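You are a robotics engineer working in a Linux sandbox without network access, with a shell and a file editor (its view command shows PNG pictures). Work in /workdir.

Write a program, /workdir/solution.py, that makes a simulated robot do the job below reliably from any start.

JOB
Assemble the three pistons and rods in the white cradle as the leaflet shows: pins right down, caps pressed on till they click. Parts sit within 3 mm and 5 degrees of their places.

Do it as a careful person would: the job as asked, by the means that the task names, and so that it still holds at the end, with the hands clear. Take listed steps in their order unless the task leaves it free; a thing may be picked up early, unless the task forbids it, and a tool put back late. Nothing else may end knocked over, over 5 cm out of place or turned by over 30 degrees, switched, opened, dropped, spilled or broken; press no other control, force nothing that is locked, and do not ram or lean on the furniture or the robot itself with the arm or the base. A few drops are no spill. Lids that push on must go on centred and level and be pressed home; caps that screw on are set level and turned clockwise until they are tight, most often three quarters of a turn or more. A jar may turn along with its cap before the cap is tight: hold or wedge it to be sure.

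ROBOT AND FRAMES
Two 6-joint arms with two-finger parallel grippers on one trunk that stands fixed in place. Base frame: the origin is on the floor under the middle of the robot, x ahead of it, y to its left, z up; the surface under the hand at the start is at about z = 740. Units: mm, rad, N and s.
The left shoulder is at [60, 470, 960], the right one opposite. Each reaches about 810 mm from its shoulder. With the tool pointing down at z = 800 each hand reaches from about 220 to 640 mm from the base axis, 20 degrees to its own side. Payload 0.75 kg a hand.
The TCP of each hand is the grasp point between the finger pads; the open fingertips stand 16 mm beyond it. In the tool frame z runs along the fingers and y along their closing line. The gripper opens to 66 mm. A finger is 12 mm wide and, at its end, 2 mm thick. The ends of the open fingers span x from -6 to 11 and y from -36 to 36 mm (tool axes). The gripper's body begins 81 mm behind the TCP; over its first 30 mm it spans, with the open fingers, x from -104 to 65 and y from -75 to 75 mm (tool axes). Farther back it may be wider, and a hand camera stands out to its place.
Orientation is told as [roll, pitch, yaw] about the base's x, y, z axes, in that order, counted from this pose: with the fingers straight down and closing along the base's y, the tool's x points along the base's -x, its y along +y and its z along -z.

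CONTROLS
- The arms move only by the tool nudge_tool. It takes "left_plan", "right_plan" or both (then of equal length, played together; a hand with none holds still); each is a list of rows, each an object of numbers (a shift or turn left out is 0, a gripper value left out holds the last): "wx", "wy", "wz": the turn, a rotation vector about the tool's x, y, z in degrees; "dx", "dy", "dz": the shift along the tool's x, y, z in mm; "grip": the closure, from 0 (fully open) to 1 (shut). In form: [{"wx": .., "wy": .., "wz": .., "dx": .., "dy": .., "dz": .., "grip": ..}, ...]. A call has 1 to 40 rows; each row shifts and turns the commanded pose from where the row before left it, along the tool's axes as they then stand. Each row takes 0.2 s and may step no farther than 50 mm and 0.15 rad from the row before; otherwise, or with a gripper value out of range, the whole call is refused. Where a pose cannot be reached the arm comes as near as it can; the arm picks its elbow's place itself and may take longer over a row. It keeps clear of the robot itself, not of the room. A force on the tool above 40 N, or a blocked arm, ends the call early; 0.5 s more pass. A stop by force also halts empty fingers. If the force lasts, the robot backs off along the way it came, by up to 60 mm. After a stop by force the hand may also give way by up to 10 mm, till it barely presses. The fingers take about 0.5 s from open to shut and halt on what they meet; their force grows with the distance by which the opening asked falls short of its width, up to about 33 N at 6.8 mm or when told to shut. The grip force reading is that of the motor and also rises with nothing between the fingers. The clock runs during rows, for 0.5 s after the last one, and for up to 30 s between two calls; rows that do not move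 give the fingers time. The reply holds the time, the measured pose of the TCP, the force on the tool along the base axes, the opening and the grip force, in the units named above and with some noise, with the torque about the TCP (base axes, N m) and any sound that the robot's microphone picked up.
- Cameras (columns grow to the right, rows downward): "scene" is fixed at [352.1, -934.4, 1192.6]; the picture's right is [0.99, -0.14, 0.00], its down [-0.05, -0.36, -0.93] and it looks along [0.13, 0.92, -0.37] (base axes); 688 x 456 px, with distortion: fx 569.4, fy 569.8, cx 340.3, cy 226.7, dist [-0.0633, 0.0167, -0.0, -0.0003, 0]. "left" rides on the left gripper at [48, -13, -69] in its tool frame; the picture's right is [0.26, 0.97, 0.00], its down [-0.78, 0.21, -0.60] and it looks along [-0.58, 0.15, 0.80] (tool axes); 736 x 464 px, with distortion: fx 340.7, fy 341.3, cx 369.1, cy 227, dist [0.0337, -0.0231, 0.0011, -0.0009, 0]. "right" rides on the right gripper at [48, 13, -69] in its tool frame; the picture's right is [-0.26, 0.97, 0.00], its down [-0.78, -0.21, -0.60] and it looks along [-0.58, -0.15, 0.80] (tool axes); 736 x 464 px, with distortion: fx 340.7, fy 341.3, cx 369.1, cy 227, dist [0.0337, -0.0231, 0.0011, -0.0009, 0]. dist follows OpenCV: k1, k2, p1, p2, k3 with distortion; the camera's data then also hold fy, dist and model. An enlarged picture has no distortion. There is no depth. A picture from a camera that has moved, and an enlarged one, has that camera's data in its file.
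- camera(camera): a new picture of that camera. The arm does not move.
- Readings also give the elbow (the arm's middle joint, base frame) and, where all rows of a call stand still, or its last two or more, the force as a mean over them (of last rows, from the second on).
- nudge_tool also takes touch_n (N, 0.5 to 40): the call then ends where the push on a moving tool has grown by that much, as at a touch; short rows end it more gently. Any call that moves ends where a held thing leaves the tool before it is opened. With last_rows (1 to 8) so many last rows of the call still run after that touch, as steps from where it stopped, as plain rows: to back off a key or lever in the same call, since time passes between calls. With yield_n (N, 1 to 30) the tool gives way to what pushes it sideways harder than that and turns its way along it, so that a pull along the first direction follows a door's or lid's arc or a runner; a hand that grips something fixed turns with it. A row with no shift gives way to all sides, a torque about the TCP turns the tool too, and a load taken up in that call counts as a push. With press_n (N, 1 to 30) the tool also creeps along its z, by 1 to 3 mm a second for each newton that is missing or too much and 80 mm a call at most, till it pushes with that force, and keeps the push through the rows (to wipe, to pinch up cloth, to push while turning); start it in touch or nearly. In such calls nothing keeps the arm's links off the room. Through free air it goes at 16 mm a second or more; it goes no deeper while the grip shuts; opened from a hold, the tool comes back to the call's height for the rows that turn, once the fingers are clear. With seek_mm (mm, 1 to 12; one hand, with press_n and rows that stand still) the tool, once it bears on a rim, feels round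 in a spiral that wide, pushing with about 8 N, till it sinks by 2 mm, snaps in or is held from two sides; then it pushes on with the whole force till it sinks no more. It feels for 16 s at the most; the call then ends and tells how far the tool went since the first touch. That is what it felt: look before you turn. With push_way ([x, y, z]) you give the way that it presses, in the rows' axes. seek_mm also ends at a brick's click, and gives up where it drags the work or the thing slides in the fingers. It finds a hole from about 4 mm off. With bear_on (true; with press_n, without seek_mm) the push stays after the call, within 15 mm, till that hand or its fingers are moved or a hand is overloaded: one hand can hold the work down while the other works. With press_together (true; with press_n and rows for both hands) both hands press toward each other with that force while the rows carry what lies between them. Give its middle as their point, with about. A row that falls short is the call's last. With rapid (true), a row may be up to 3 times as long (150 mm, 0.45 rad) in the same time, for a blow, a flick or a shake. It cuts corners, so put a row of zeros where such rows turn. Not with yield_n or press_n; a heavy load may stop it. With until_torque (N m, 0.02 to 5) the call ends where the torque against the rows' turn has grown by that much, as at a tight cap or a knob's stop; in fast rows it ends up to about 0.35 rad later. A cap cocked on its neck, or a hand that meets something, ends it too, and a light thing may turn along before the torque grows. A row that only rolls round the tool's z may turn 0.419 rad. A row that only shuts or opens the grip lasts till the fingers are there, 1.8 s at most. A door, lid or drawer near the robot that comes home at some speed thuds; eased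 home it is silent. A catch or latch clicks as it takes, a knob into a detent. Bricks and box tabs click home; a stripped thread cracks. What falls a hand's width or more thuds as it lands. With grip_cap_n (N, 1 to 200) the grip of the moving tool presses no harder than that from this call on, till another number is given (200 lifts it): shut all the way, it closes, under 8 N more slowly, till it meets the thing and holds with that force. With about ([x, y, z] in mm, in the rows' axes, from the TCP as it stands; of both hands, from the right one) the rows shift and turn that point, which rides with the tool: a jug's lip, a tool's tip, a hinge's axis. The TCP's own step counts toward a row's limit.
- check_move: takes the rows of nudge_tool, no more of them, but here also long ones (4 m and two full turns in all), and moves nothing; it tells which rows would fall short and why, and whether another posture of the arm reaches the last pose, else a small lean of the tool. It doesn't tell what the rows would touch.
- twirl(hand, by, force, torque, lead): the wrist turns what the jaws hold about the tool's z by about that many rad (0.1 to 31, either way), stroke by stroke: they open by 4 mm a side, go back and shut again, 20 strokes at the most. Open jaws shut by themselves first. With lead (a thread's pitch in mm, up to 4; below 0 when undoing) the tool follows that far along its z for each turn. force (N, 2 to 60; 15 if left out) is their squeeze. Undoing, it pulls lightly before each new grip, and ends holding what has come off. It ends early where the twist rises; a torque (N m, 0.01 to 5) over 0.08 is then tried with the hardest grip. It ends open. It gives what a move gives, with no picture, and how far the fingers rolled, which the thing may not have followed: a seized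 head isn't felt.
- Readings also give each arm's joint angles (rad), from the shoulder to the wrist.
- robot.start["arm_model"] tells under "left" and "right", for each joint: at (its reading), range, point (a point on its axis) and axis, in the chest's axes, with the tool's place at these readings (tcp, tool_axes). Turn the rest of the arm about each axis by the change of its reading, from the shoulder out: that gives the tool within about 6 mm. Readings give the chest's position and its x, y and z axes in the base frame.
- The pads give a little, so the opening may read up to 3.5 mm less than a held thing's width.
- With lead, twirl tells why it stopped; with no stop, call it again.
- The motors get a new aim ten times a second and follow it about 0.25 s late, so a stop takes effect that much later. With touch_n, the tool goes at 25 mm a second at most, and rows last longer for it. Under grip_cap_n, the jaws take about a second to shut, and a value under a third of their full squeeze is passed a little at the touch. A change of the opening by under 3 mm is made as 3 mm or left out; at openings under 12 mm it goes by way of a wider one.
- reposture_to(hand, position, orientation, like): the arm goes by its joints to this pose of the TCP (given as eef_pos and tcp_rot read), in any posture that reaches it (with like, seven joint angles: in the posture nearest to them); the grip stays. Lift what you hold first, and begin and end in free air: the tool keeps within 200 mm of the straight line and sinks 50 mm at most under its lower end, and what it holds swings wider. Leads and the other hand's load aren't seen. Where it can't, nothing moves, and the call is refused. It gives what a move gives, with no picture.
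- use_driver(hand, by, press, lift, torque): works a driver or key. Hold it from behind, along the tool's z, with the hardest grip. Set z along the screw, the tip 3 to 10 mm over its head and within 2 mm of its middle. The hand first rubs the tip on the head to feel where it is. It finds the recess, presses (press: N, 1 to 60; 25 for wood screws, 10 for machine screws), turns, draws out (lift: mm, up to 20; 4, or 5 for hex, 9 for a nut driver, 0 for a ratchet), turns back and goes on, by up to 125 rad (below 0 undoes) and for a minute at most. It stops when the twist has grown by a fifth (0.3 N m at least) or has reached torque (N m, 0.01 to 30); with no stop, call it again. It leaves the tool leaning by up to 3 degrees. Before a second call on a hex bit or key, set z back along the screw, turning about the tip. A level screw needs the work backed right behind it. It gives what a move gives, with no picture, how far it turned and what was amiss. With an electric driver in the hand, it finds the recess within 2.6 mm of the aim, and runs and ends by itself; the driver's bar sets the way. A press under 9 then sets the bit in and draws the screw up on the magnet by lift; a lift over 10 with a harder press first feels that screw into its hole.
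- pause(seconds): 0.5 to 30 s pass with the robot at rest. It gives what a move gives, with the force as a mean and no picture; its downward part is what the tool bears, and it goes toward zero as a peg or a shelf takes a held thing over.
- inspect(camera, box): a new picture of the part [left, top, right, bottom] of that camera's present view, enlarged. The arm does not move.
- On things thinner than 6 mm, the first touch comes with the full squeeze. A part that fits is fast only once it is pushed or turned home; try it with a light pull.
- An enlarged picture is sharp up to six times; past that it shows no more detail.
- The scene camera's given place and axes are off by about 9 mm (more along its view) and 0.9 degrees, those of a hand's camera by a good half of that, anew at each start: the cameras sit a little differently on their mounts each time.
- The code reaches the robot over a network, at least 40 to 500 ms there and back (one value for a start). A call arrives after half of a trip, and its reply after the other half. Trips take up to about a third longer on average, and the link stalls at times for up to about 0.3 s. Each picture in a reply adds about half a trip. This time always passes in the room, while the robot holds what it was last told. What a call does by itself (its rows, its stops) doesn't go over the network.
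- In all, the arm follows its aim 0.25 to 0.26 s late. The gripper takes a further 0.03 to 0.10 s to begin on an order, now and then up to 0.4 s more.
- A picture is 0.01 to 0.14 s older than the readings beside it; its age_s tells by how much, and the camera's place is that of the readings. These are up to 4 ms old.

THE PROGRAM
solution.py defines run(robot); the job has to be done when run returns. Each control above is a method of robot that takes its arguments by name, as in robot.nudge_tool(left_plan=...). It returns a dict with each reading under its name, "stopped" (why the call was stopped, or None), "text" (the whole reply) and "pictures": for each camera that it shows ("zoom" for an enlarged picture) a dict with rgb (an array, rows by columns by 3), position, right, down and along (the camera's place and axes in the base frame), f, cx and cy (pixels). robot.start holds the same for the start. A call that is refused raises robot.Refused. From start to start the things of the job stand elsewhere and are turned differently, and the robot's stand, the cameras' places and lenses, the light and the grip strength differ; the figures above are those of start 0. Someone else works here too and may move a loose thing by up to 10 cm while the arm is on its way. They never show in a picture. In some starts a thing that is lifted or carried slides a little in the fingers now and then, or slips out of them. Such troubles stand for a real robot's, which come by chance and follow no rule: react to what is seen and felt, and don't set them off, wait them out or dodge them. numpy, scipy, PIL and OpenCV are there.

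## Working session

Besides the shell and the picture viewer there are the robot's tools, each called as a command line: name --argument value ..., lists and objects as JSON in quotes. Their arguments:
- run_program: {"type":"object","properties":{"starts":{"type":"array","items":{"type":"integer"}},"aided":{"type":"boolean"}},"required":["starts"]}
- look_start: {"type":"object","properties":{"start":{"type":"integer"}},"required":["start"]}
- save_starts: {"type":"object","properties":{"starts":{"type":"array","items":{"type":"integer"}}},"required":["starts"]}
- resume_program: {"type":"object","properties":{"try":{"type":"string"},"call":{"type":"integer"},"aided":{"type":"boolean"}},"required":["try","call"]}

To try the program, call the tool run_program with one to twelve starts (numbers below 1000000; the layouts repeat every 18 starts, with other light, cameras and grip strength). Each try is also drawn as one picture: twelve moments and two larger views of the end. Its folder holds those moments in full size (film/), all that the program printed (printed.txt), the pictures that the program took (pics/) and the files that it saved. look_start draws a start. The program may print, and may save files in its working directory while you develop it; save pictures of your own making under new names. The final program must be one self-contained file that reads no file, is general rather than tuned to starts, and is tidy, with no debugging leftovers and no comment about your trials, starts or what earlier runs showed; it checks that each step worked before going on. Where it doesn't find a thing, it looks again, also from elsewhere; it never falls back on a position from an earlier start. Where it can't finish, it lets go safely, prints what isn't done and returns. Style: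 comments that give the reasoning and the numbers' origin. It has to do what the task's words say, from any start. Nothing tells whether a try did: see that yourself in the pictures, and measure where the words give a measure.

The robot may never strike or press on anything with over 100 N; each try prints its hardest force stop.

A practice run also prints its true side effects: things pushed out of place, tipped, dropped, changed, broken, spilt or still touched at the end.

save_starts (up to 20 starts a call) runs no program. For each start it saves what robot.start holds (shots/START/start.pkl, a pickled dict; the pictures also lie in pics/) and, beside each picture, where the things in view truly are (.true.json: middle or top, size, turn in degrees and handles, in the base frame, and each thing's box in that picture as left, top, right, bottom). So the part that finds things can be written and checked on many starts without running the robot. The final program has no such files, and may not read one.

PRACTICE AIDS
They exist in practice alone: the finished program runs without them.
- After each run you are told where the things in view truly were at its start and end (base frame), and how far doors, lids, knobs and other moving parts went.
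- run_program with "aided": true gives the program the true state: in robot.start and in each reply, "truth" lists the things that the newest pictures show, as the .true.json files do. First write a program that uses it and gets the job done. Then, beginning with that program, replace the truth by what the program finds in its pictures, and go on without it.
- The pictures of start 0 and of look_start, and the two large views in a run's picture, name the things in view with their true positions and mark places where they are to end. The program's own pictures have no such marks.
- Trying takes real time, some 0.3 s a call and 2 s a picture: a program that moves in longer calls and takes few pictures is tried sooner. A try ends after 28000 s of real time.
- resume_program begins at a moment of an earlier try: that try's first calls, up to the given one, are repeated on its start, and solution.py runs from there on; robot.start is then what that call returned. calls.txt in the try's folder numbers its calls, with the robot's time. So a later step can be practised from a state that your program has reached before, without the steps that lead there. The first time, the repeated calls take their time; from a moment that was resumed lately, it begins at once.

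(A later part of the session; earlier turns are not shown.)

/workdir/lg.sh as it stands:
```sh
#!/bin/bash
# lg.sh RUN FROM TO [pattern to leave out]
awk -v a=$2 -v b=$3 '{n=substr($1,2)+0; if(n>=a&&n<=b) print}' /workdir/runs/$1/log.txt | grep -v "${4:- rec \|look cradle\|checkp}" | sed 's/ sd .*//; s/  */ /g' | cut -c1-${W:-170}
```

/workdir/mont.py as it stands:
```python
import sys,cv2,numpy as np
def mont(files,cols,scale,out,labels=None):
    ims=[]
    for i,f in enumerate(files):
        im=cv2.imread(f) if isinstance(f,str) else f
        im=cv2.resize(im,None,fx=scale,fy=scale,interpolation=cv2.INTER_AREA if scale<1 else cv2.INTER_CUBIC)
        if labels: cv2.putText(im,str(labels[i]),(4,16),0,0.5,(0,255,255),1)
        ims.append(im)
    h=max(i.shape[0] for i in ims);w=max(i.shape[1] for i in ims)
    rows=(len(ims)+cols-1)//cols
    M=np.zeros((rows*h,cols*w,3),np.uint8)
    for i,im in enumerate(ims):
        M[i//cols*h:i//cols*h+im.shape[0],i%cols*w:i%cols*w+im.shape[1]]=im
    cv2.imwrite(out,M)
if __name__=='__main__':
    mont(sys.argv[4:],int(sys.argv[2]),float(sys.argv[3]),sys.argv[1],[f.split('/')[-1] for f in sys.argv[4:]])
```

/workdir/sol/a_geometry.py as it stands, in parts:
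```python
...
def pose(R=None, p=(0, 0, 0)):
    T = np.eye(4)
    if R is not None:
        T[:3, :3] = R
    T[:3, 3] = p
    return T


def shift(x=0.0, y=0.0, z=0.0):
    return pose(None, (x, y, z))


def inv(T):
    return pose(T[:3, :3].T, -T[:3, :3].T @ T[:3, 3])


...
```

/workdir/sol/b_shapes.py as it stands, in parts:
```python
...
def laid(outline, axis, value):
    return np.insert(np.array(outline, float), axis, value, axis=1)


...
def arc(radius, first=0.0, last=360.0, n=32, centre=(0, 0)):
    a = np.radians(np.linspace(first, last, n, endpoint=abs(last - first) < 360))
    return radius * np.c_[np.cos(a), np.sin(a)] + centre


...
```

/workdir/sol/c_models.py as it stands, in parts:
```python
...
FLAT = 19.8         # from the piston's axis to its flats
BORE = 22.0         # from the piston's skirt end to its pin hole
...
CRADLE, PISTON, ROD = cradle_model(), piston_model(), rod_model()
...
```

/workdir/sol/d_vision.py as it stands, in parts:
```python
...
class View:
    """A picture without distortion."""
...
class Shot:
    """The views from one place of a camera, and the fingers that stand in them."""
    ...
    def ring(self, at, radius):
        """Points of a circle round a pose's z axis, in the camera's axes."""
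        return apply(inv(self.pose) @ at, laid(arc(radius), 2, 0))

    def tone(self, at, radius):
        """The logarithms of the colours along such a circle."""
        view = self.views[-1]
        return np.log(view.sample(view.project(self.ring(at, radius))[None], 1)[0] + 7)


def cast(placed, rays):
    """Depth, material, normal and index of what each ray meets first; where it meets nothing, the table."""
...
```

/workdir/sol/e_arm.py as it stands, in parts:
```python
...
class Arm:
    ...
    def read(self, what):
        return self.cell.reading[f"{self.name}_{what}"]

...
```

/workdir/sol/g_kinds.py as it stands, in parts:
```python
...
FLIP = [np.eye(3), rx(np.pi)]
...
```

View /workdir/m.png

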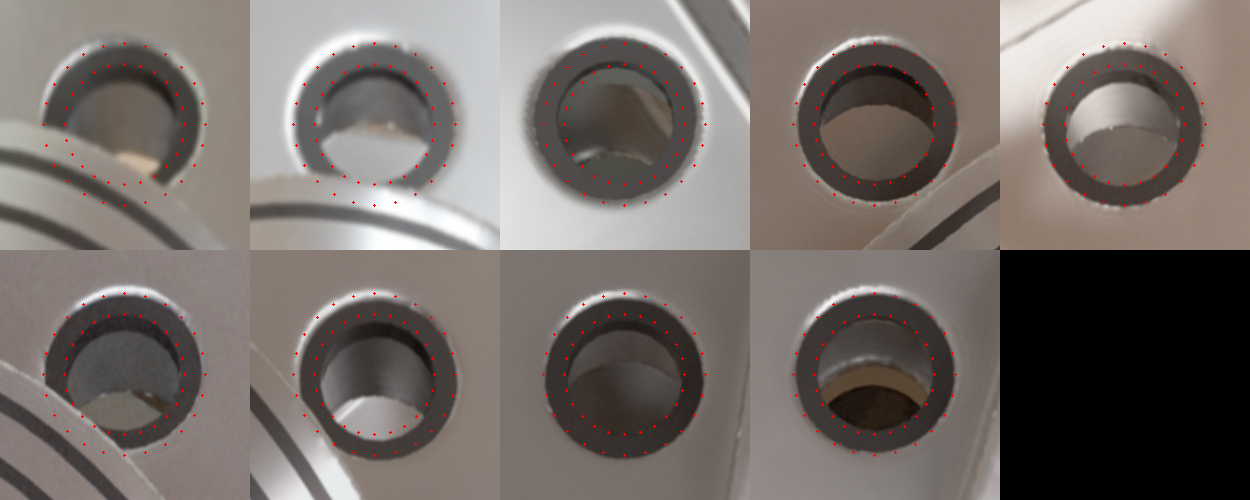

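```bash
cd /workdir && W=140 ./lg.sh 042_start19 213 216 "cradle\|creep\| rec " && cat > t42.py <<'E'
exec(open('lab2.py').read())
np.set_printoptions(precision=3)
D=pickle.load(open('holes3.pkl','rb')); rows=[]
for rgb,f,c,L,flip,ang in sorted(D,key=lambda d:(not d[4],d[5])):
    if ang>55: continue
    s=Shot(np.eye(4),[View(dict(rgb=rgb,f=f,cx=c[0],cy=c[1]))],None); up=L@pose(FLIP[int(inv(L)[2,3]<0)]); m=up@shift(BORE,0,FLAT-0.3)
    v=s.views[0]; rim=s.ring(m,8.6); seen=cast([(PISTON,L)],rim/rim[:,2:])[0]>rim[:,2]-3
    offs=list(itertools.product(np.arange(-0.9,0.91,0.3),repeat=2)); n=lambda a:np.linalg.norm(a,axis=-1)/1.732
    def measures(T):
        t=np.concatenate([s.tone(T,r)[seen] for r in (6.4,7.2)]); A=np.tile(laid(arc(1),2,1)[seen],(2,1))
        res=t-A@np.linalg.lstsq(A,t,rcond=None)[0]
        u=np.array([s.tone(T,r) for r in (6.4,7.2)]); ok=seen&np.roll(seen,1); d=n(u-np.roll(u,1,1))[:,ok]
        return np.percentile(n(t-np.median(t,0)),80),np.percentile(n(res),80),np.median(n(res)),np.percentile(d,80),res.std()
    rows.append((flip,ang,seen.mean(),*np.min([measures(m@shift(x,y)) for x,y in offs],0)))
rows=np.array(rows); print(rows[rows[:,0]>0]); R=rows[rows[:,0]==0]
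for a,b in ((0,12),(12,25),(25,40),(40,60)):
    r=R[(R[:,1]>=a)&(R[:,1]<b)]; print(a,b,len(r),'min',r[:,3:].min(0),'med',np.median(r[:,3:],0))
print(len(arc(1)))
E
python3 t42.py
```

```text
[213] found piston [586. 352.2 784.9] [17. 0.3 -0.7] True True
[215] look piston share 0.88 shown 1172 [586.3 352.3 785.7] [16.8 0.3 -0.7] moved [ 0.3 0.34 0.66 -0.16 -0.03 -0. ]
[216] clip 0.30110815 0.6665078473022795
[216] sits piston -1 [-18.48 487.23 7.03 16.94 -0.02 -1.89]
[216] plan piston -1 0.59 left x 46 z -6 lean 24 roll 0 [-253.8 0. 19.3] [ -0. -14.7 -0. ]
[[ 1.    12.752  1.     0.12   0.057  0.036  0.045  0.051]
 [ 1.    22.     1.     0.039  0.017  0.01   0.021  0.014]
 [ 1.    31.024  1.     0.148  0.085  0.053  0.056  0.08 ]
 [ 1.    32.859  1.     0.108  0.059  0.033  0.046  0.049]
 [ 1.    38.164  1.     0.27   0.12   0.072  0.064  0.091]
 [ 1.    38.666  0.75   0.045  0.038  0.02   0.028  0.033]
 [ 1.    45.031  0.75   0.078  0.054  0.029  0.064  0.04 ]
 [ 1.    45.53   0.812  0.033  0.021  0.015  0.025  0.02 ]
 [ 1.    48.819  0.625  0.106  0.068  0.025  0.068  0.073]]
0 12 17 min [0.24  0.258 0.084 0.144 0.205] med [0.395 0.376 0.14  0.229 0.348]
12 25 23 min [0.21  0.163 0.074 0.15  0.167] med [0.379 0.346 0.168 0.221 0.303]
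25 40 20 min [0.223 0.16  0.068 0.112 0.138] med [0.292 0.23  0.119 0.154 0.19 ]
40 60 7 min [0.238 0.193 0.108 0.113 0.152] med [0.326 0.205 0.127 0.128 0.165]
32
```

```bash
cd /workdir && wc sol/*.py && cat sol/h_eyes.py
```

```text
   149    708   4664 sol/a_geometry.py
   125    778   5542 sol/b_shapes.py
    97    911   5874 sol/c_models.py
   251   1916  13587 sol/d_vision.py
   264   1808  13905 sol/e_arm.py
   230   1494  12543 sol/f_cell.py
    85    783   5156 sol/g_kinds.py
   253   2032  15147 sol/h_eyes.py
   179   1240   9527 sol/i_hands.py
   367   2505  20380 sol/j_job.py
  2000  14175 106325 total
# ------------------------------------------------------------------------------------------------ finding the parts

ASKEW = spread(6, 0.15)     # the doubt of a part that may lie in any way


def jostled(model, T, step, steps):
    """A pose, and those that are turned from it about the model's middle by up to so many steps."""
    middle, marks = shift(*model.middle), range(-steps, steps + 1)
    return [T @ middle @ pose(rotv(step * np.array(v))) @ inv(middle)
            for v in itertools.product(marks, repeat=3) if np.linalg.norm(v) < 1.25 * steps]


def distinct(poses):
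    """Without those that would come to the same fit as an earlier one."""
    kept = []
    for T in poses:
        kept += [T] * all(distance(T, other) > 70 for other in kept)
    return kept


def strange(shot, scene):
    """Over a view's grid: what the known things don't explain, which of them each pixel shows, and its place.

    Wood is warm in colour even where stained or shaded, and metal isn't. On the cradle, metal isn't green, and it is
    darker than white faces that are turned the same way.
    """
    view = shot.views[0]
    rgb, uv = view.grid()
    _, stuff, normal, owner = (a.reshape(*rgb.shape[:2], *a.shape[1:]) for a in cast(shot.placed(scene), view.rays(uv)))
    P = on_plane(shot, view, uv, TABLE + 15).reshape(rgb.shape)
    within = (P[..., 0] > 210) & (P[..., 0] < 850) & (np.abs(P[..., 1]) < 620)
    total = rgb.sum(-1) + 12
    warm = (rgb[..., 0] - rgb[..., 2]) / total
    # The known things may lie 2 mm beside where they are thought to.
    rim = np.ones((2 * int(0.7 * view.f / (shot.pose[2, 3] - TABLE) + 0.5) + 1,) * 2)

    def inner(mask):
        return cv2.erode(mask.astype(np.uint8), rim) > 0

    wood = inner((owner < 0) | (stuff == BROWN)) & within
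    metal = wood & (warm < 0.72 * np.median(warm[wood])) if wood.sum() > 500 else np.zeros_like(wood)
    metal |= inner(stuff == GREEN) & (likeness(rgb, GREEN) < 0.5)
    for way in np.r_[np.eye(3), -np.eye(3)]:
        white = inner((stuff == WHITE) & (normal @ (way @ shot.pose[:3, :3]) > 0.9))
        if white.sum() > 100:
            metal |= white & (total < 0.7 * np.median(total[white]))
    return metal, owner, P


def patches(shot, scene):
    """Unexplained patches, as (place, area in mm2, places of its pixels, whether it shows whole)."""
    view, (metal, owner, P) = shot.views[0], strange(shot, scene)
    count, labels = cv2.connectedComponents(cv2.dilate(metal.astype(np.uint8), np.ones((3, 3))))
    rays = apply(inv(shot.pose), P)
    area = (3 / view.f) ** 2 * rays[..., 2] ** 3 / np.linalg.norm(rays, axis=2)
    masks = [metal & (labels == k) for k in range(1, count)]
    free = cv2.erode((owner < len(scene)).astype(np.uint8), np.ones((7, 7)), borderValue=0) > 0
    return [(P[m].mean(0), area[m].sum(), P[m], free[m].all()) for m in masks]


class Eyes(Cell):
    """Finds the parts and keeps their poses up to date."""

    def glance(self, arm, *targets):
        """A shot whose camera is set right by as much of the cradle as shows in it."""
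        shot = arm.shoot(*targets)
        Fit([shot], {shot: CAMERA_SPREAD}, [self.cradle], self.scene(arm), 4.0)
        return shot

    def recognise(self, arm, kinds, fallen, place, reach=0.0, pixels=None):
        """Of these kinds, the part that best fits an enlarged picture at a place or within reach of it, after its merit."""
        shot = self.glance(arm, (place, 2.6 * max(k.model.radius for k in kinds) + 2 * reach + 20 + 30 * fallen))
        eye, scene, found = shot.pose[:3, 3], self.scene(arm), [(0, None)]
        metal, _, grid = strange(shot, scene)
        # Edges within 8 mm of something strange count most; a shiny part may mirror the table, so not these alone.
        margin = np.ones((2 * int(8 * shot.views[0].f / 3 / (eye[2] - TABLE)) + 1,) * 2)
        heed = 1 - 0.6 * fallen * (1 - cv2.dilate(metal.astype(float), margin))
        aside = self.cradle.distance((*place[:2], TABLE + 3))

        def raised(point, height):
            return eye + (point - eye) * (height - eye[2]) / (point[2] - eye[2])

        def covers(part, points):
            return cast(shot.placed([part] + scene), apply(inv(shot.pose), points) / apply(inv(shot.pose), points)[:, 2:])[3] == 0

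        def weigh(part, doubt):
            fit = Fit([shot], {part: doubt}, [], scene + [part], 3.0)
            # A pose that is free in all ways fits a little better even where it is wrong.
            merit = (fit.share[part] - 0.08 * part.askew) * (fit.shown[part] > 4 * part.model.radius) * self.possible(part)
            if merit > 0.4 and pixels is not None:      # it has to cover the patch: a cap also fits a rod's end
                merit *= ramp(covers(part, pixels).mean(), 0, 0.7 - 0.3 * fallen)
            if merit > 0.4 and fallen:                  # and it has to be more than some of the cradle's edges
                covered = covers(part, grid.reshape(-1, 3))
                merit *= ramp(metal.ravel()[covered].sum() / (covered.sum() + 1), 0, 0.15)
            NOTE('recognise', fit, part, place, merit)
            found.append((merit, part))

        floors = [0] * int(not fallen or aside > -reach - 2) + [7, LANE] * int(fallen and aside < reach + 10)
        for kind, floor in itertools.product(kinds, floors):
            for rest in [kind.laid] + [T for T in kind.rests if fallen and distance(T, kind.laid) > 5]:
                height = TABLE + floor + apply(rest, kind.model.middle)[2]
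                # A step of the turn moves the model's ends by about 5 mm.
                count = 1 if kind is PINS and rest[2, 2] > 0.9 else int(1.2 * kind.model.radius)
                poses = [pose(rz(a), (*raised(place, height)[:2], TABLE + floor)) @ rest for a in np.arange(count) * 2 * np.pi / count]
                for T in search(shot, kind.model, poses, reach + 12 + 0.3 * kind.model.radius, scene, 3 - fallen, heed=heed):
                    middle = apply(T, kind.model.middle)
                    weigh(Part(kind, shift(*raised(middle, height) - middle) @ T), lying(T, 6, 4, 0.015, 0.15))
        for kind in kinds if fallen and max(f[0] for f in found) < 0.75 else ():
            model, spot = kind.model, raised(place, TABLE + kind.rests[0][2, 3] + (18 if aside < 20 else 4))
            poses = [pose(R, spot) @ shift(*-model.middle) for R in kind.tumbles]
            rough = search(shot, model, poses, reach + 15 + 0.3 * model.radius, (), 40, 2.0, heed)
            poses = [shift(*unit(spot - eye) * depth) @ near for T in rough for near in jostled(model, T, 0.15, 1) for depth in (0, -14, 14)]
            for T in distinct(search(shot, model, poses, 6, scene, len(poses), heed=heed))[:6]:
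                weigh(Part(kind, T, True), ASKEW)
        return max(found, key=lambda f: f[0])

    def possible(self, part):
        """Whether a pose keeps out of the table, by what one picture tells of height, and off the other parts."""
        return (apply(part.pose, part.model.skin)[:, 2].min() > TABLE - 10
                and all(np.linalg.norm(part.middle - p.middle) > 12 for p in self.parts if p.kind is part.kind and p is not part))

    def missing(self):
        return [k for k in KINDS if sum(p.kind is k for p in self.parts) < 3]

    def hunt(self, kinds, stands, fallen=False, least=0.55):
        """Looks from one stand (arm, place) after another till all three of each of these kinds are known."""
        for arm, place in stands:
            if not set(kinds) & set(self.missing()):
                break
            self.face(arm, np.array([*place[:2], TABLE]), 0, 0.05, 270)
            shot = self.glance(arm)
            NOTE('hunt', shot, self.scene(arm))
            for spot, area, pixels, whole in sorted(patches(shot, self.scene(arm)), key=lambda p: np.linalg.norm(p[0][:2] - place[:2])):
                # With its shank behind a finger, a rod's big end looks like a cap. Out of its rack, a part may mirror
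                # the table or lie half hidden.
                likely = [k for k in self.missing() if k in kinds and (whole or k is not CAPS)
                          and max(40, k.patch[0] / (1 + 3 * fallen)) < area < k.patch[1]]
                # Beyond 45 degrees from straight down, parts hide one another; a later stand will do better.
                if likely and np.linalg.norm(spot[:2] - shot.pose[:2, 3]) < 1.1 * (shot.pose[2, 3] - TABLE):
                    merit, part = self.recognise(arm, likely, fallen, spot, 0, pixels)
                    self.parts += [part] * int(merit > least)

    def stands(self, arm):
        """Places to look at that cover an arm's side of the table twice over."""
        return [(arm, np.array([x, y * arm.side])) for x, y in
                ((400, 230), (540, 230), (560, 380), (420, 400), (330, 300), (480, 300), (600, 300), (620, 450),
                 (520, 100), (340, 80))]

    def survey(self):
        """Finds all twelve parts; those that stand in racks are looked for on the left first, the others on the right."""
        left, right = self.arms
        for kinds, first, second in (((RODS, CAPS), right, left), ((PISTONS, PINS), left, right)):
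            self.hunt(kinds, self.stands(first) + self.stands(second))
        for part in self.parts:
            if part.kind is PISTONS:
                self.racks.append(Body(PISTON_RACK, part.pose))
            elif part.kind is PINS:
                self.racks.append(Body(PIN_RACK, pose(self.cradle.pose[:3, :3], part.middle)))

    def comb(self, near):
        """Looks everywhere for what is missing, from a place outward: first for a sure fit, then for a fair one."""
        round_it = [np.clip(near[:2] + step, (280, -560), (720, 560)) for step in ((0, 0), (-90, 0), (0, 110), (0, -110), (90, 0))]
        channels = [apply(self.cradle.pose, (x, y, 0))[:2] for x in (-110, 20) for y in (-45, 45)]
        wide = [stand for arm in self.arms for stand in self.stands(arm) + [(arm, place) for place in channels]]
        stands = [(self.nearer(place), place) for place in round_it] + sorted(wide, key=lambda s: np.linalg.norm(s[1] - near[:2]))
        self.hunt(KINDS, stands[:10], True, 0.66)
        self.hunt(KINDS, stands, True, 0.56)

    def lose(self, part):
        """Looks for a part that has fallen or been moved: right under where it was last known, and then everywhere."""
        self.parts.remove(part)
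        known, under = len(self.parts), np.r_[part.middle[:2], TABLE + 30]
        self.face(self.nearer(under), under, 0, 0.05, 240)
        merit, found = self.recognise(self.nearer(under), [part.kind], True, under, 35)
        self.parts += [found] * int(merit > 0.66)
        self.comb(under)
        for found in self.parts[known:]:
            found.pose = min((found.pose @ pose(R) for R in FLIP), key=lambda T: distance(T, part.pose))
            found.missed, found.unsure = part.missed, part.kind is PISTONS and (part.unsure or distance(found.pose, part.pose) > 100)
            self.falls += [under, found.middle]
            NOTE('found', found.kind.name, pp(found.pose), found.askew, found.unsure)

    def find_clip(self, piston):
        """Sees whether a piston's upper hole has the clip in it, a flat ring of one colour from 6 to 8 mm out.

        Round that ring the tone strays by 0.11 at most; round an open hole, whose wall shows, by 0.19 at least.
        """
        arm = self.nearer(piston.middle)
        for turn, tilt in ((0, 0.25), (0.6, 0), (-0.6, 0.5)):
            self.face(arm, piston.middle, turn, tilt, 180)
            if not self.look(arm, piston, ASKEW):
                return self.lose(piston)
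            upright = piston.pose @ pose(FLIP[int(piston.pose[2, 2] < 0)])
            mouth = upright @ shift(BORE, 0, FLAT - 0.3)
            shot = arm.shoot((mouth[:3, 3], 50))
            rim = shot.ring(mouth, 8.6)
            seen = cast(shot.placed(self.scene(arm)), rim / rim[:, 2:])[0] > rim[:, 2] - 3
            if arm.slant(mouth) < 0.85 and seen.mean() > 0.7:
                rings = [np.concatenate([shot.tone(mouth @ shift(x, y), r)[seen] for r in (6.6, 7.3)])
                         for x, y in itertools.product(np.linspace(-0.6, 0.6, 5), repeat=2)]
                stray = min(np.percentile(np.sqrt(((t - np.median(t, 0)) ** 2).mean(1)), 80) for t in rings)
                NOTE('clip', stray, arm.slant(mouth))
                piston.pose, piston.unsure = upright @ pose(FLIP[int(stray < 0.15)]), False
                if not 0.09 < stray < 0.25:
                    return

    def look(self, arm, part, doubt, reach=4.0, beside=(), guesses=()):
        """Measures a part anew, along with some that sit in the cradle beside it; tells whether it was found.

        Near the cradle they are measured against it. All that lies there is then set where this camera sees it,
        which cancels what is left of the arm's own error at this posture.
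        """
        scene, near = self.scene(arm), [p for p in self.parts if self.cradle.distance(p.middle) < 60]
        local, loose = part in near, {part: doubt}
        for other in beside:
            other.pose = self.cradle.pose @ other.place
            loose[other] = lying(other.pose, 0.8, 0.3, 0.005, 0.008)
        shot = arm.shoot(*[(arm.tool[:3, 3], 1000)] * local,
                         *[(p.middle, 2.3 * p.model.radius + 4 * reach) for p in reversed(loose)])
        loose = {**loose, shot: CAMERA_SPREAD} if local else loose
        before = {item: item.pose for item in loose}

        def beginnings():
            """A pose, its doubt, and by how much it has to fit better than the expected one."""
            yield before[part], doubt, 0
            yield from ((T, doubt, 0.04) for T in guesses)
            others = [b for b in scene if b is not part]
            if part.unsure:     # from its crown's side, a piston looks the same at any roll
                rolled = [before[part] @ pose(rx(a)) for a in np.radians(np.arange(15, 180, 15))]
                yield from ((T, ASKEW, 0.02) for T in search(shot, part.model, rolled, 10, others, 3))
            yield from ((T, ASKEW, 0.1) for T in search(shot, part.model, jostled(part.model, before[part], 0.2, 2), 16, others, 6))

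        best = 0.45, before, part.askew
        for part.pose, loose[part], handicap in beginnings():
            fit = Fit([shot], loose, [self.cradle] * local, scene, reach)
            NOTE('look', fit, before)
            if fit.share[part] - handicap > best[0] and fit.shown[part] > 1.5 * part.model.radius and self.possible(part):
                best = fit.share[part] - handicap, {item: item.pose for item in loose}, part.askew or loose[part] is ASKEW
            for item in loose:
                item.pose = before[item]
            if best[0] > 0.66 + 0.14 * part.unsure:
                break
        for item in loose:
            item.pose = best[1][item]
        part.askew = best[2]
        back = arm.tool @ arm.mount @ inv(shot.pose)
        for body in {self.cradle, *near, part}:
            body.pose = back @ body.pose
        if arm.load is part:
            arm.hold = inv(arm.tool) @ part.pose
        return best[1] is not before
```

```bash
cd /workdir && cat t42.py && cat exp.py && cat dev.py && cat mk.sh
```

```text
exec(open('lab2.py').read())
np.set_printoptions(precision=3)
D=pickle.load(open('holes3.pkl','rb')); rows=[]
for rgb,f,c,L,flip,ang in sorted(D,key=lambda d:(not d[4],d[5])):
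    if ang>55: continue
    s=Shot(np.eye(4),[View(dict(rgb=rgb,f=f,cx=c[0],cy=c[1]))],None); up=L@pose(FLIP[int(inv(L)[2,3]<0)]); m=up@shift(BORE,0,FLAT-0.3)
    v=s.views[0]; rim=s.ring(m,8.6); seen=cast([(PISTON,L)],rim/rim[:,2:])[0]>rim[:,2]-3
    offs=list(itertools.product(np.arange(-0.9,0.91,0.3),repeat=2)); n=lambda a:np.linalg.norm(a,axis=-1)/1.732
    def measures(T):
        t=np.concatenate([s.tone(T,r)[seen] for r in (6.4,7.2)]); A=np.tile(laid(arc(1),2,1)[seen],(2,1))
        res=t-A@np.linalg.lstsq(A,t,rcond=None)[0]
        u=np.array([s.tone(T,r) for r in (6.4,7.2)]); ok=seen&np.roll(seen,1); d=n(u-np.roll(u,1,1))[:,ok]
        return np.percentile(n(t-np.median(t,0)),80),np.percentile(n(res),80),np.median(n(res)),np.percentile(d,80),res.std()
    rows.append((flip,ang,seen.mean(),*np.min([measures(m@shift(x,y)) for x,y in offs],0)))
rows=np.array(rows); print(rows[rows[:,0]>0]); R=rows[rows[:,0]==0]
for a,b in ((0,12),(12,25),(25,40),(40,60)):
    r=R[(R[:,1]>=a)&(R[:,1]<b)]; print(a,b,len(r),'min',r[:,3:].min(0),'med',np.median(r[:,3:],0))
print(len(arc(1)))
RESUME=None; DROP=dict(piston=2,rod=2,pin=2,cap=2); SEED=2
def run(robot):
    t0=time.time(); job=restore(Job,robot,RESUME) if RESUME else Job(robot)
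    try:
        job.rest() if RESUME else job.assemble()
        print('DONE')
    except Trouble as t: print('FAILED',t)
    except Exception: print(traceback.format_exc()[-700:])
    job.withdraw()
    print(NCALL,round(time.time()-t0),round(time.process_time()),TROUBLES)


# ---- development only
import pickle, time, traceback, os, warnings; warnings.filterwarnings('ignore', 'Gimbal')
np.set_printoptions(precision=2, suppress=True, linewidth=190)
DEG = spread(1, 180 / np.pi)
NCALL = [0]; DROP = {}; DROPS = []; RNG = []; SEED = 0
_call = Cell.call
def call(self, control, **a):
    arm = next((x for x in getattr(self, 'arms', []) if x.name + '_plan' in a), None)
    if DROP and arm and arm.load and arm.opening > 5 and len(a[arm.name + '_plan']) >= 6 and DROPS.count(arm.load.kind) < DROP.get(arm.load.kind.name, 0):
        RNG[:] = RNG or [np.random.default_rng(int(abs(sum(self.robot.start['left_eef_pos'] + self.robot.start['right_ft_force'])) * 10) + SEED)]
        if RNG[0].random() < 0.15:     # a test of the recovery: the hand lets go on its way
            rows = a[arm.name + '_plan']; rows = rows[:RNG[0].integers(2, len(rows))]; DROPS.append(arm.load.kind)
            r = _call(self, control, **{arm.name + '_plan': rows[:-1] + [dict(rows[-1], grip=max(0, 1 - (arm.opening + 12) / 66)), {'dx': 0}, {'dx': 0}, {'dx': 0}, {'dx': 0}, {'dx': 0}, {'grip': 1}]}); NCALL[0] += 1
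            log('TEST DROP', arm.load.kind.name, arm.tool[:3, 3], arm.opening); r['stopped'] = 'test drop ' + arm.load.kind.name
            return r
    r = _call(self, control, **a); NCALL[0] += 1
    known = ('t:', 'left_', 'right_', 'chest', 'stops so far', 'left joints', 'right joints')
    if control != 'inspect':
        extra = [l for l in r['text'].split('\n') if l and not l.startswith(known)]
        if extra: log('TEXT', extra)
    return r
Cell.call = call
def overlay(fit, gamma=0.8):
    ims = {}
    for (shot, view, body, o), (J, r, w) in zip(fit.outlines, fit.last):
        im = ims.setdefault(id(view), np.ascontiguousarray((255 * np.clip(view.rgb / 255, 0, 1) ** gamma).astype(np.uint8)[..., ::-1]))
        uv = view.project(apply(inv(shot.pose) @ body.pose, o.points))
        for u, ok in zip(uv, (w > 0.15) & (np.abs(r) < 1.5)): cv2.circle(im, tuple((u * 16).astype(int).tolist()), 16, (255, 0, 0) if ok else (0, 0, 255), -1, cv2.LINE_AA, 4)
    return list(ims.values())
def save_fit(fit, tag):
    for i, im in enumerate(overlay(fit)): cv2.imwrite(f'o{NCALL[0]:04d}_{tag}_{i}.jpg', im, [cv2.IMWRITE_JPEG_QUALITY, 85])
def report(cell, sights):
    print('cradle', cell.cradle.pose[:3, 3], np.degrees(heading(cell.cradle.pose)).round(2))
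    for arm in cell.arms:
        E = np.array([gap(cell.cradle.pose @ s[2] @ inv(arm.mount), forward(arm.side, s[1] + arm.offset)) * DEG for s in sights if s[0] is arm])
        print(arm.name, len(E), 'off', (arm.offset * 1000).round(), 'mount', arm.mount[:3, 3], 'rms', np.sqrt((E ** 2).mean(0)), 'sag', (arm.sag * 1000).round())
def pack(shot):
    return dict(pose=shot.pose.copy(), views=[dict(rgb=v.rgb.astype(np.uint8), f=v.f, cx=v.centre[0], cy=v.centre[1]) for v in shot.views], mount=inv(shot.fingers[1]), opening=2 * shot.fingers[0].boxes[0, 0, 1])
RECS = set(); SURVEYED = []; LOG = None; LOOKS = {}; TROUBLES = []
def log(*a):
    global LOG
    LOG = LOG or open('log.txt', 'w'); print(f'[{NCALL[0]}]', *a, file=LOG, flush=True)
def pp(T):
    return '%s %s' % (T[:3, 3].round(1), np.degrees(Rotation.from_matrix(T[:3, :3]).as_euler('xyz')).round(1))
def NOTE(what, *a):
    if what == 'recognise':
        fit, part, place, merit = a
        log('rec', part.kind.name, place.round(), 'askew %d share %.2f shown %d merit %.2f' % (part.askew, fit.share[part], fit.shown[part], merit), pp(part.pose))
        if merit > 0.4: save_fit(fit, 'rec_%s_%02d' % (part.kind.name, merit * 100))
        if fit.outlines and len(RECS) < 60 and NCALL[0] not in RECS and SURVEYED:
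            RECS.add(NCALL[0]); pickle.dump(dict(shot=pack(fit.outlines[0][0]), place=place, state=state(SURVEYED[0])), open(f'rec{NCALL[0]:04d}.pkl', 'wb'))
    elif what == 'hunt':
        shot, scene = a; metal = strange(shot, scene)[0]; im = np.ascontiguousarray(shot.views[0].rgb.astype(np.uint8)[..., ::-1])
        m = cv2.resize(metal.astype(np.uint8), im.shape[1::-1], interpolation=cv2.INTER_NEAREST); m = m - cv2.erode(m, np.ones((3, 3)))
        im[m > 0] = (255, 0, 255); cv2.imwrite(f'o{NCALL[0]:04d}_hunt.jpg', im)
        log('hunt', [(p[0][:2].round().tolist(), round(p[1]), p[3]) for p in patches(shot, scene) if p[1] > 40])
    elif what == 'look':
        fit, before = a
        for b in fit.share:
            log('look', getattr(getattr(b, 'kind', None), 'name', 'cradle'), 'share %.2f shown %d' % (fit.share[b], fit.shown[b]), pp(b.pose), 'moved', gap(before[b], b.pose) * DEG if b in before else '', 'sd', np.sqrt(np.diag(fit.doubt[b])) * DEG if b in fit.doubt else '')
        LOOKS[NCALL[0]] = LOOKS.get(NCALL[0], -1) + 1; save_fit(fit, 'look' + 'abcdefghijklmnopqrstuvwxyz'[LOOKS[NCALL[0]]] * (LOOKS[NCALL[0]] > 0))
        if min(fit.share.values()) < 0.62 and not LOOKS[NCALL[0]]: pickle.dump(dict(shots=[pack(s) for s in {id(o[0]): o[0] for o in fit.outlines}.values()], bodies=[(getattr(getattr(b, 'kind', None), 'name', 'cradle'), before.get(b), b.pose) for b in fit.share]), open(f'look{NCALL[0]:04d}.pkl', 'wb'))
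    else:
        log(what, *a)
        if what == 'TROUBLE': TROUBLES.append('%d %s' % (NCALL[0], str(a[0]).split(': ')[-1][:40]))
def checkpoint(cell, tag):
    SURVEYED[:] = [cell]
    pickle.dump(state(cell), open(f'ck_{NCALL[0]:04d}_{tag}.pkl', 'wb')); log('checkpoint', tag)
def state(cell):
    return dict(n=NCALL[0], cradle=cell.cradle.pose, racks=[(r.model is PIN_RACK, r.pose) for r in cell.racks], parts=[(KINDS.index(p.kind), p.pose, p.lane) for p in cell.parts],
             arms=[dict({k: getattr(a, k) for k in ('mount', 'offset', 'way', 'sag', 'friction', 'aim', 'hold')}, load=cell.parts.index(a.load) if a.load else None, lens={k: (v if k != 'rgb' else np.zeros(v.shape, np.uint8)) for k, v in a.lens.items()}) for a in cell.arms])
def restore(cls, robot, f):
    S = pickle.load(open(f, 'rb')); cell = cls.__new__(cls); NCALL[0] = S['n']
    cell.robot, cell.reading, cell.heard, cell.cradle = robot, robot.start, '', None
    cell.place_cradle(S['cradle']); cell.racks = [Body(PIN_RACK if k else PISTON_RACK, T) for k, T in S['racks']]; cell.parts = []; cell.arms = []; cell.falls = []
    for k, T, lane in S['parts']:
        cell.parts.append(Part(KINDS[k], T)); cell.parts[-1].lane = lane; cell.parts[-1].clicked = lane is not None; cell.parts[-1].place = inv(cell.cradle.pose) @ T
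    for name, d in zip(SIDE, S['arms']):
        a = Arm.__new__(Arm); a.__dict__.update(d); a.cell, a.name, a.side, a.hands, a.ahead = cell, name, SIDE[name], {}, np.zeros(3)
        a.load = None if d['load'] is None else cell.parts[d['load']]; cell.arms.append(a)
    return cell
def desc(G): return 'x%3.0f z%3.0f lean%3.0f roll%3.0f' % (*apply(G, TIP)[::2], np.degrees(np.arctan2(G[0, 2], -G[2, 2])), np.degrees(np.arcsin(G[2, 1]))) + ' spun' * int(G[1, 1] < 0)
#!/bin/bash
# mk.sh [extra files]: builds solution.py
cd /workdir; cat sol/[a-y]_*.py "$@" > solution.py; python3 -c "import solution"
```

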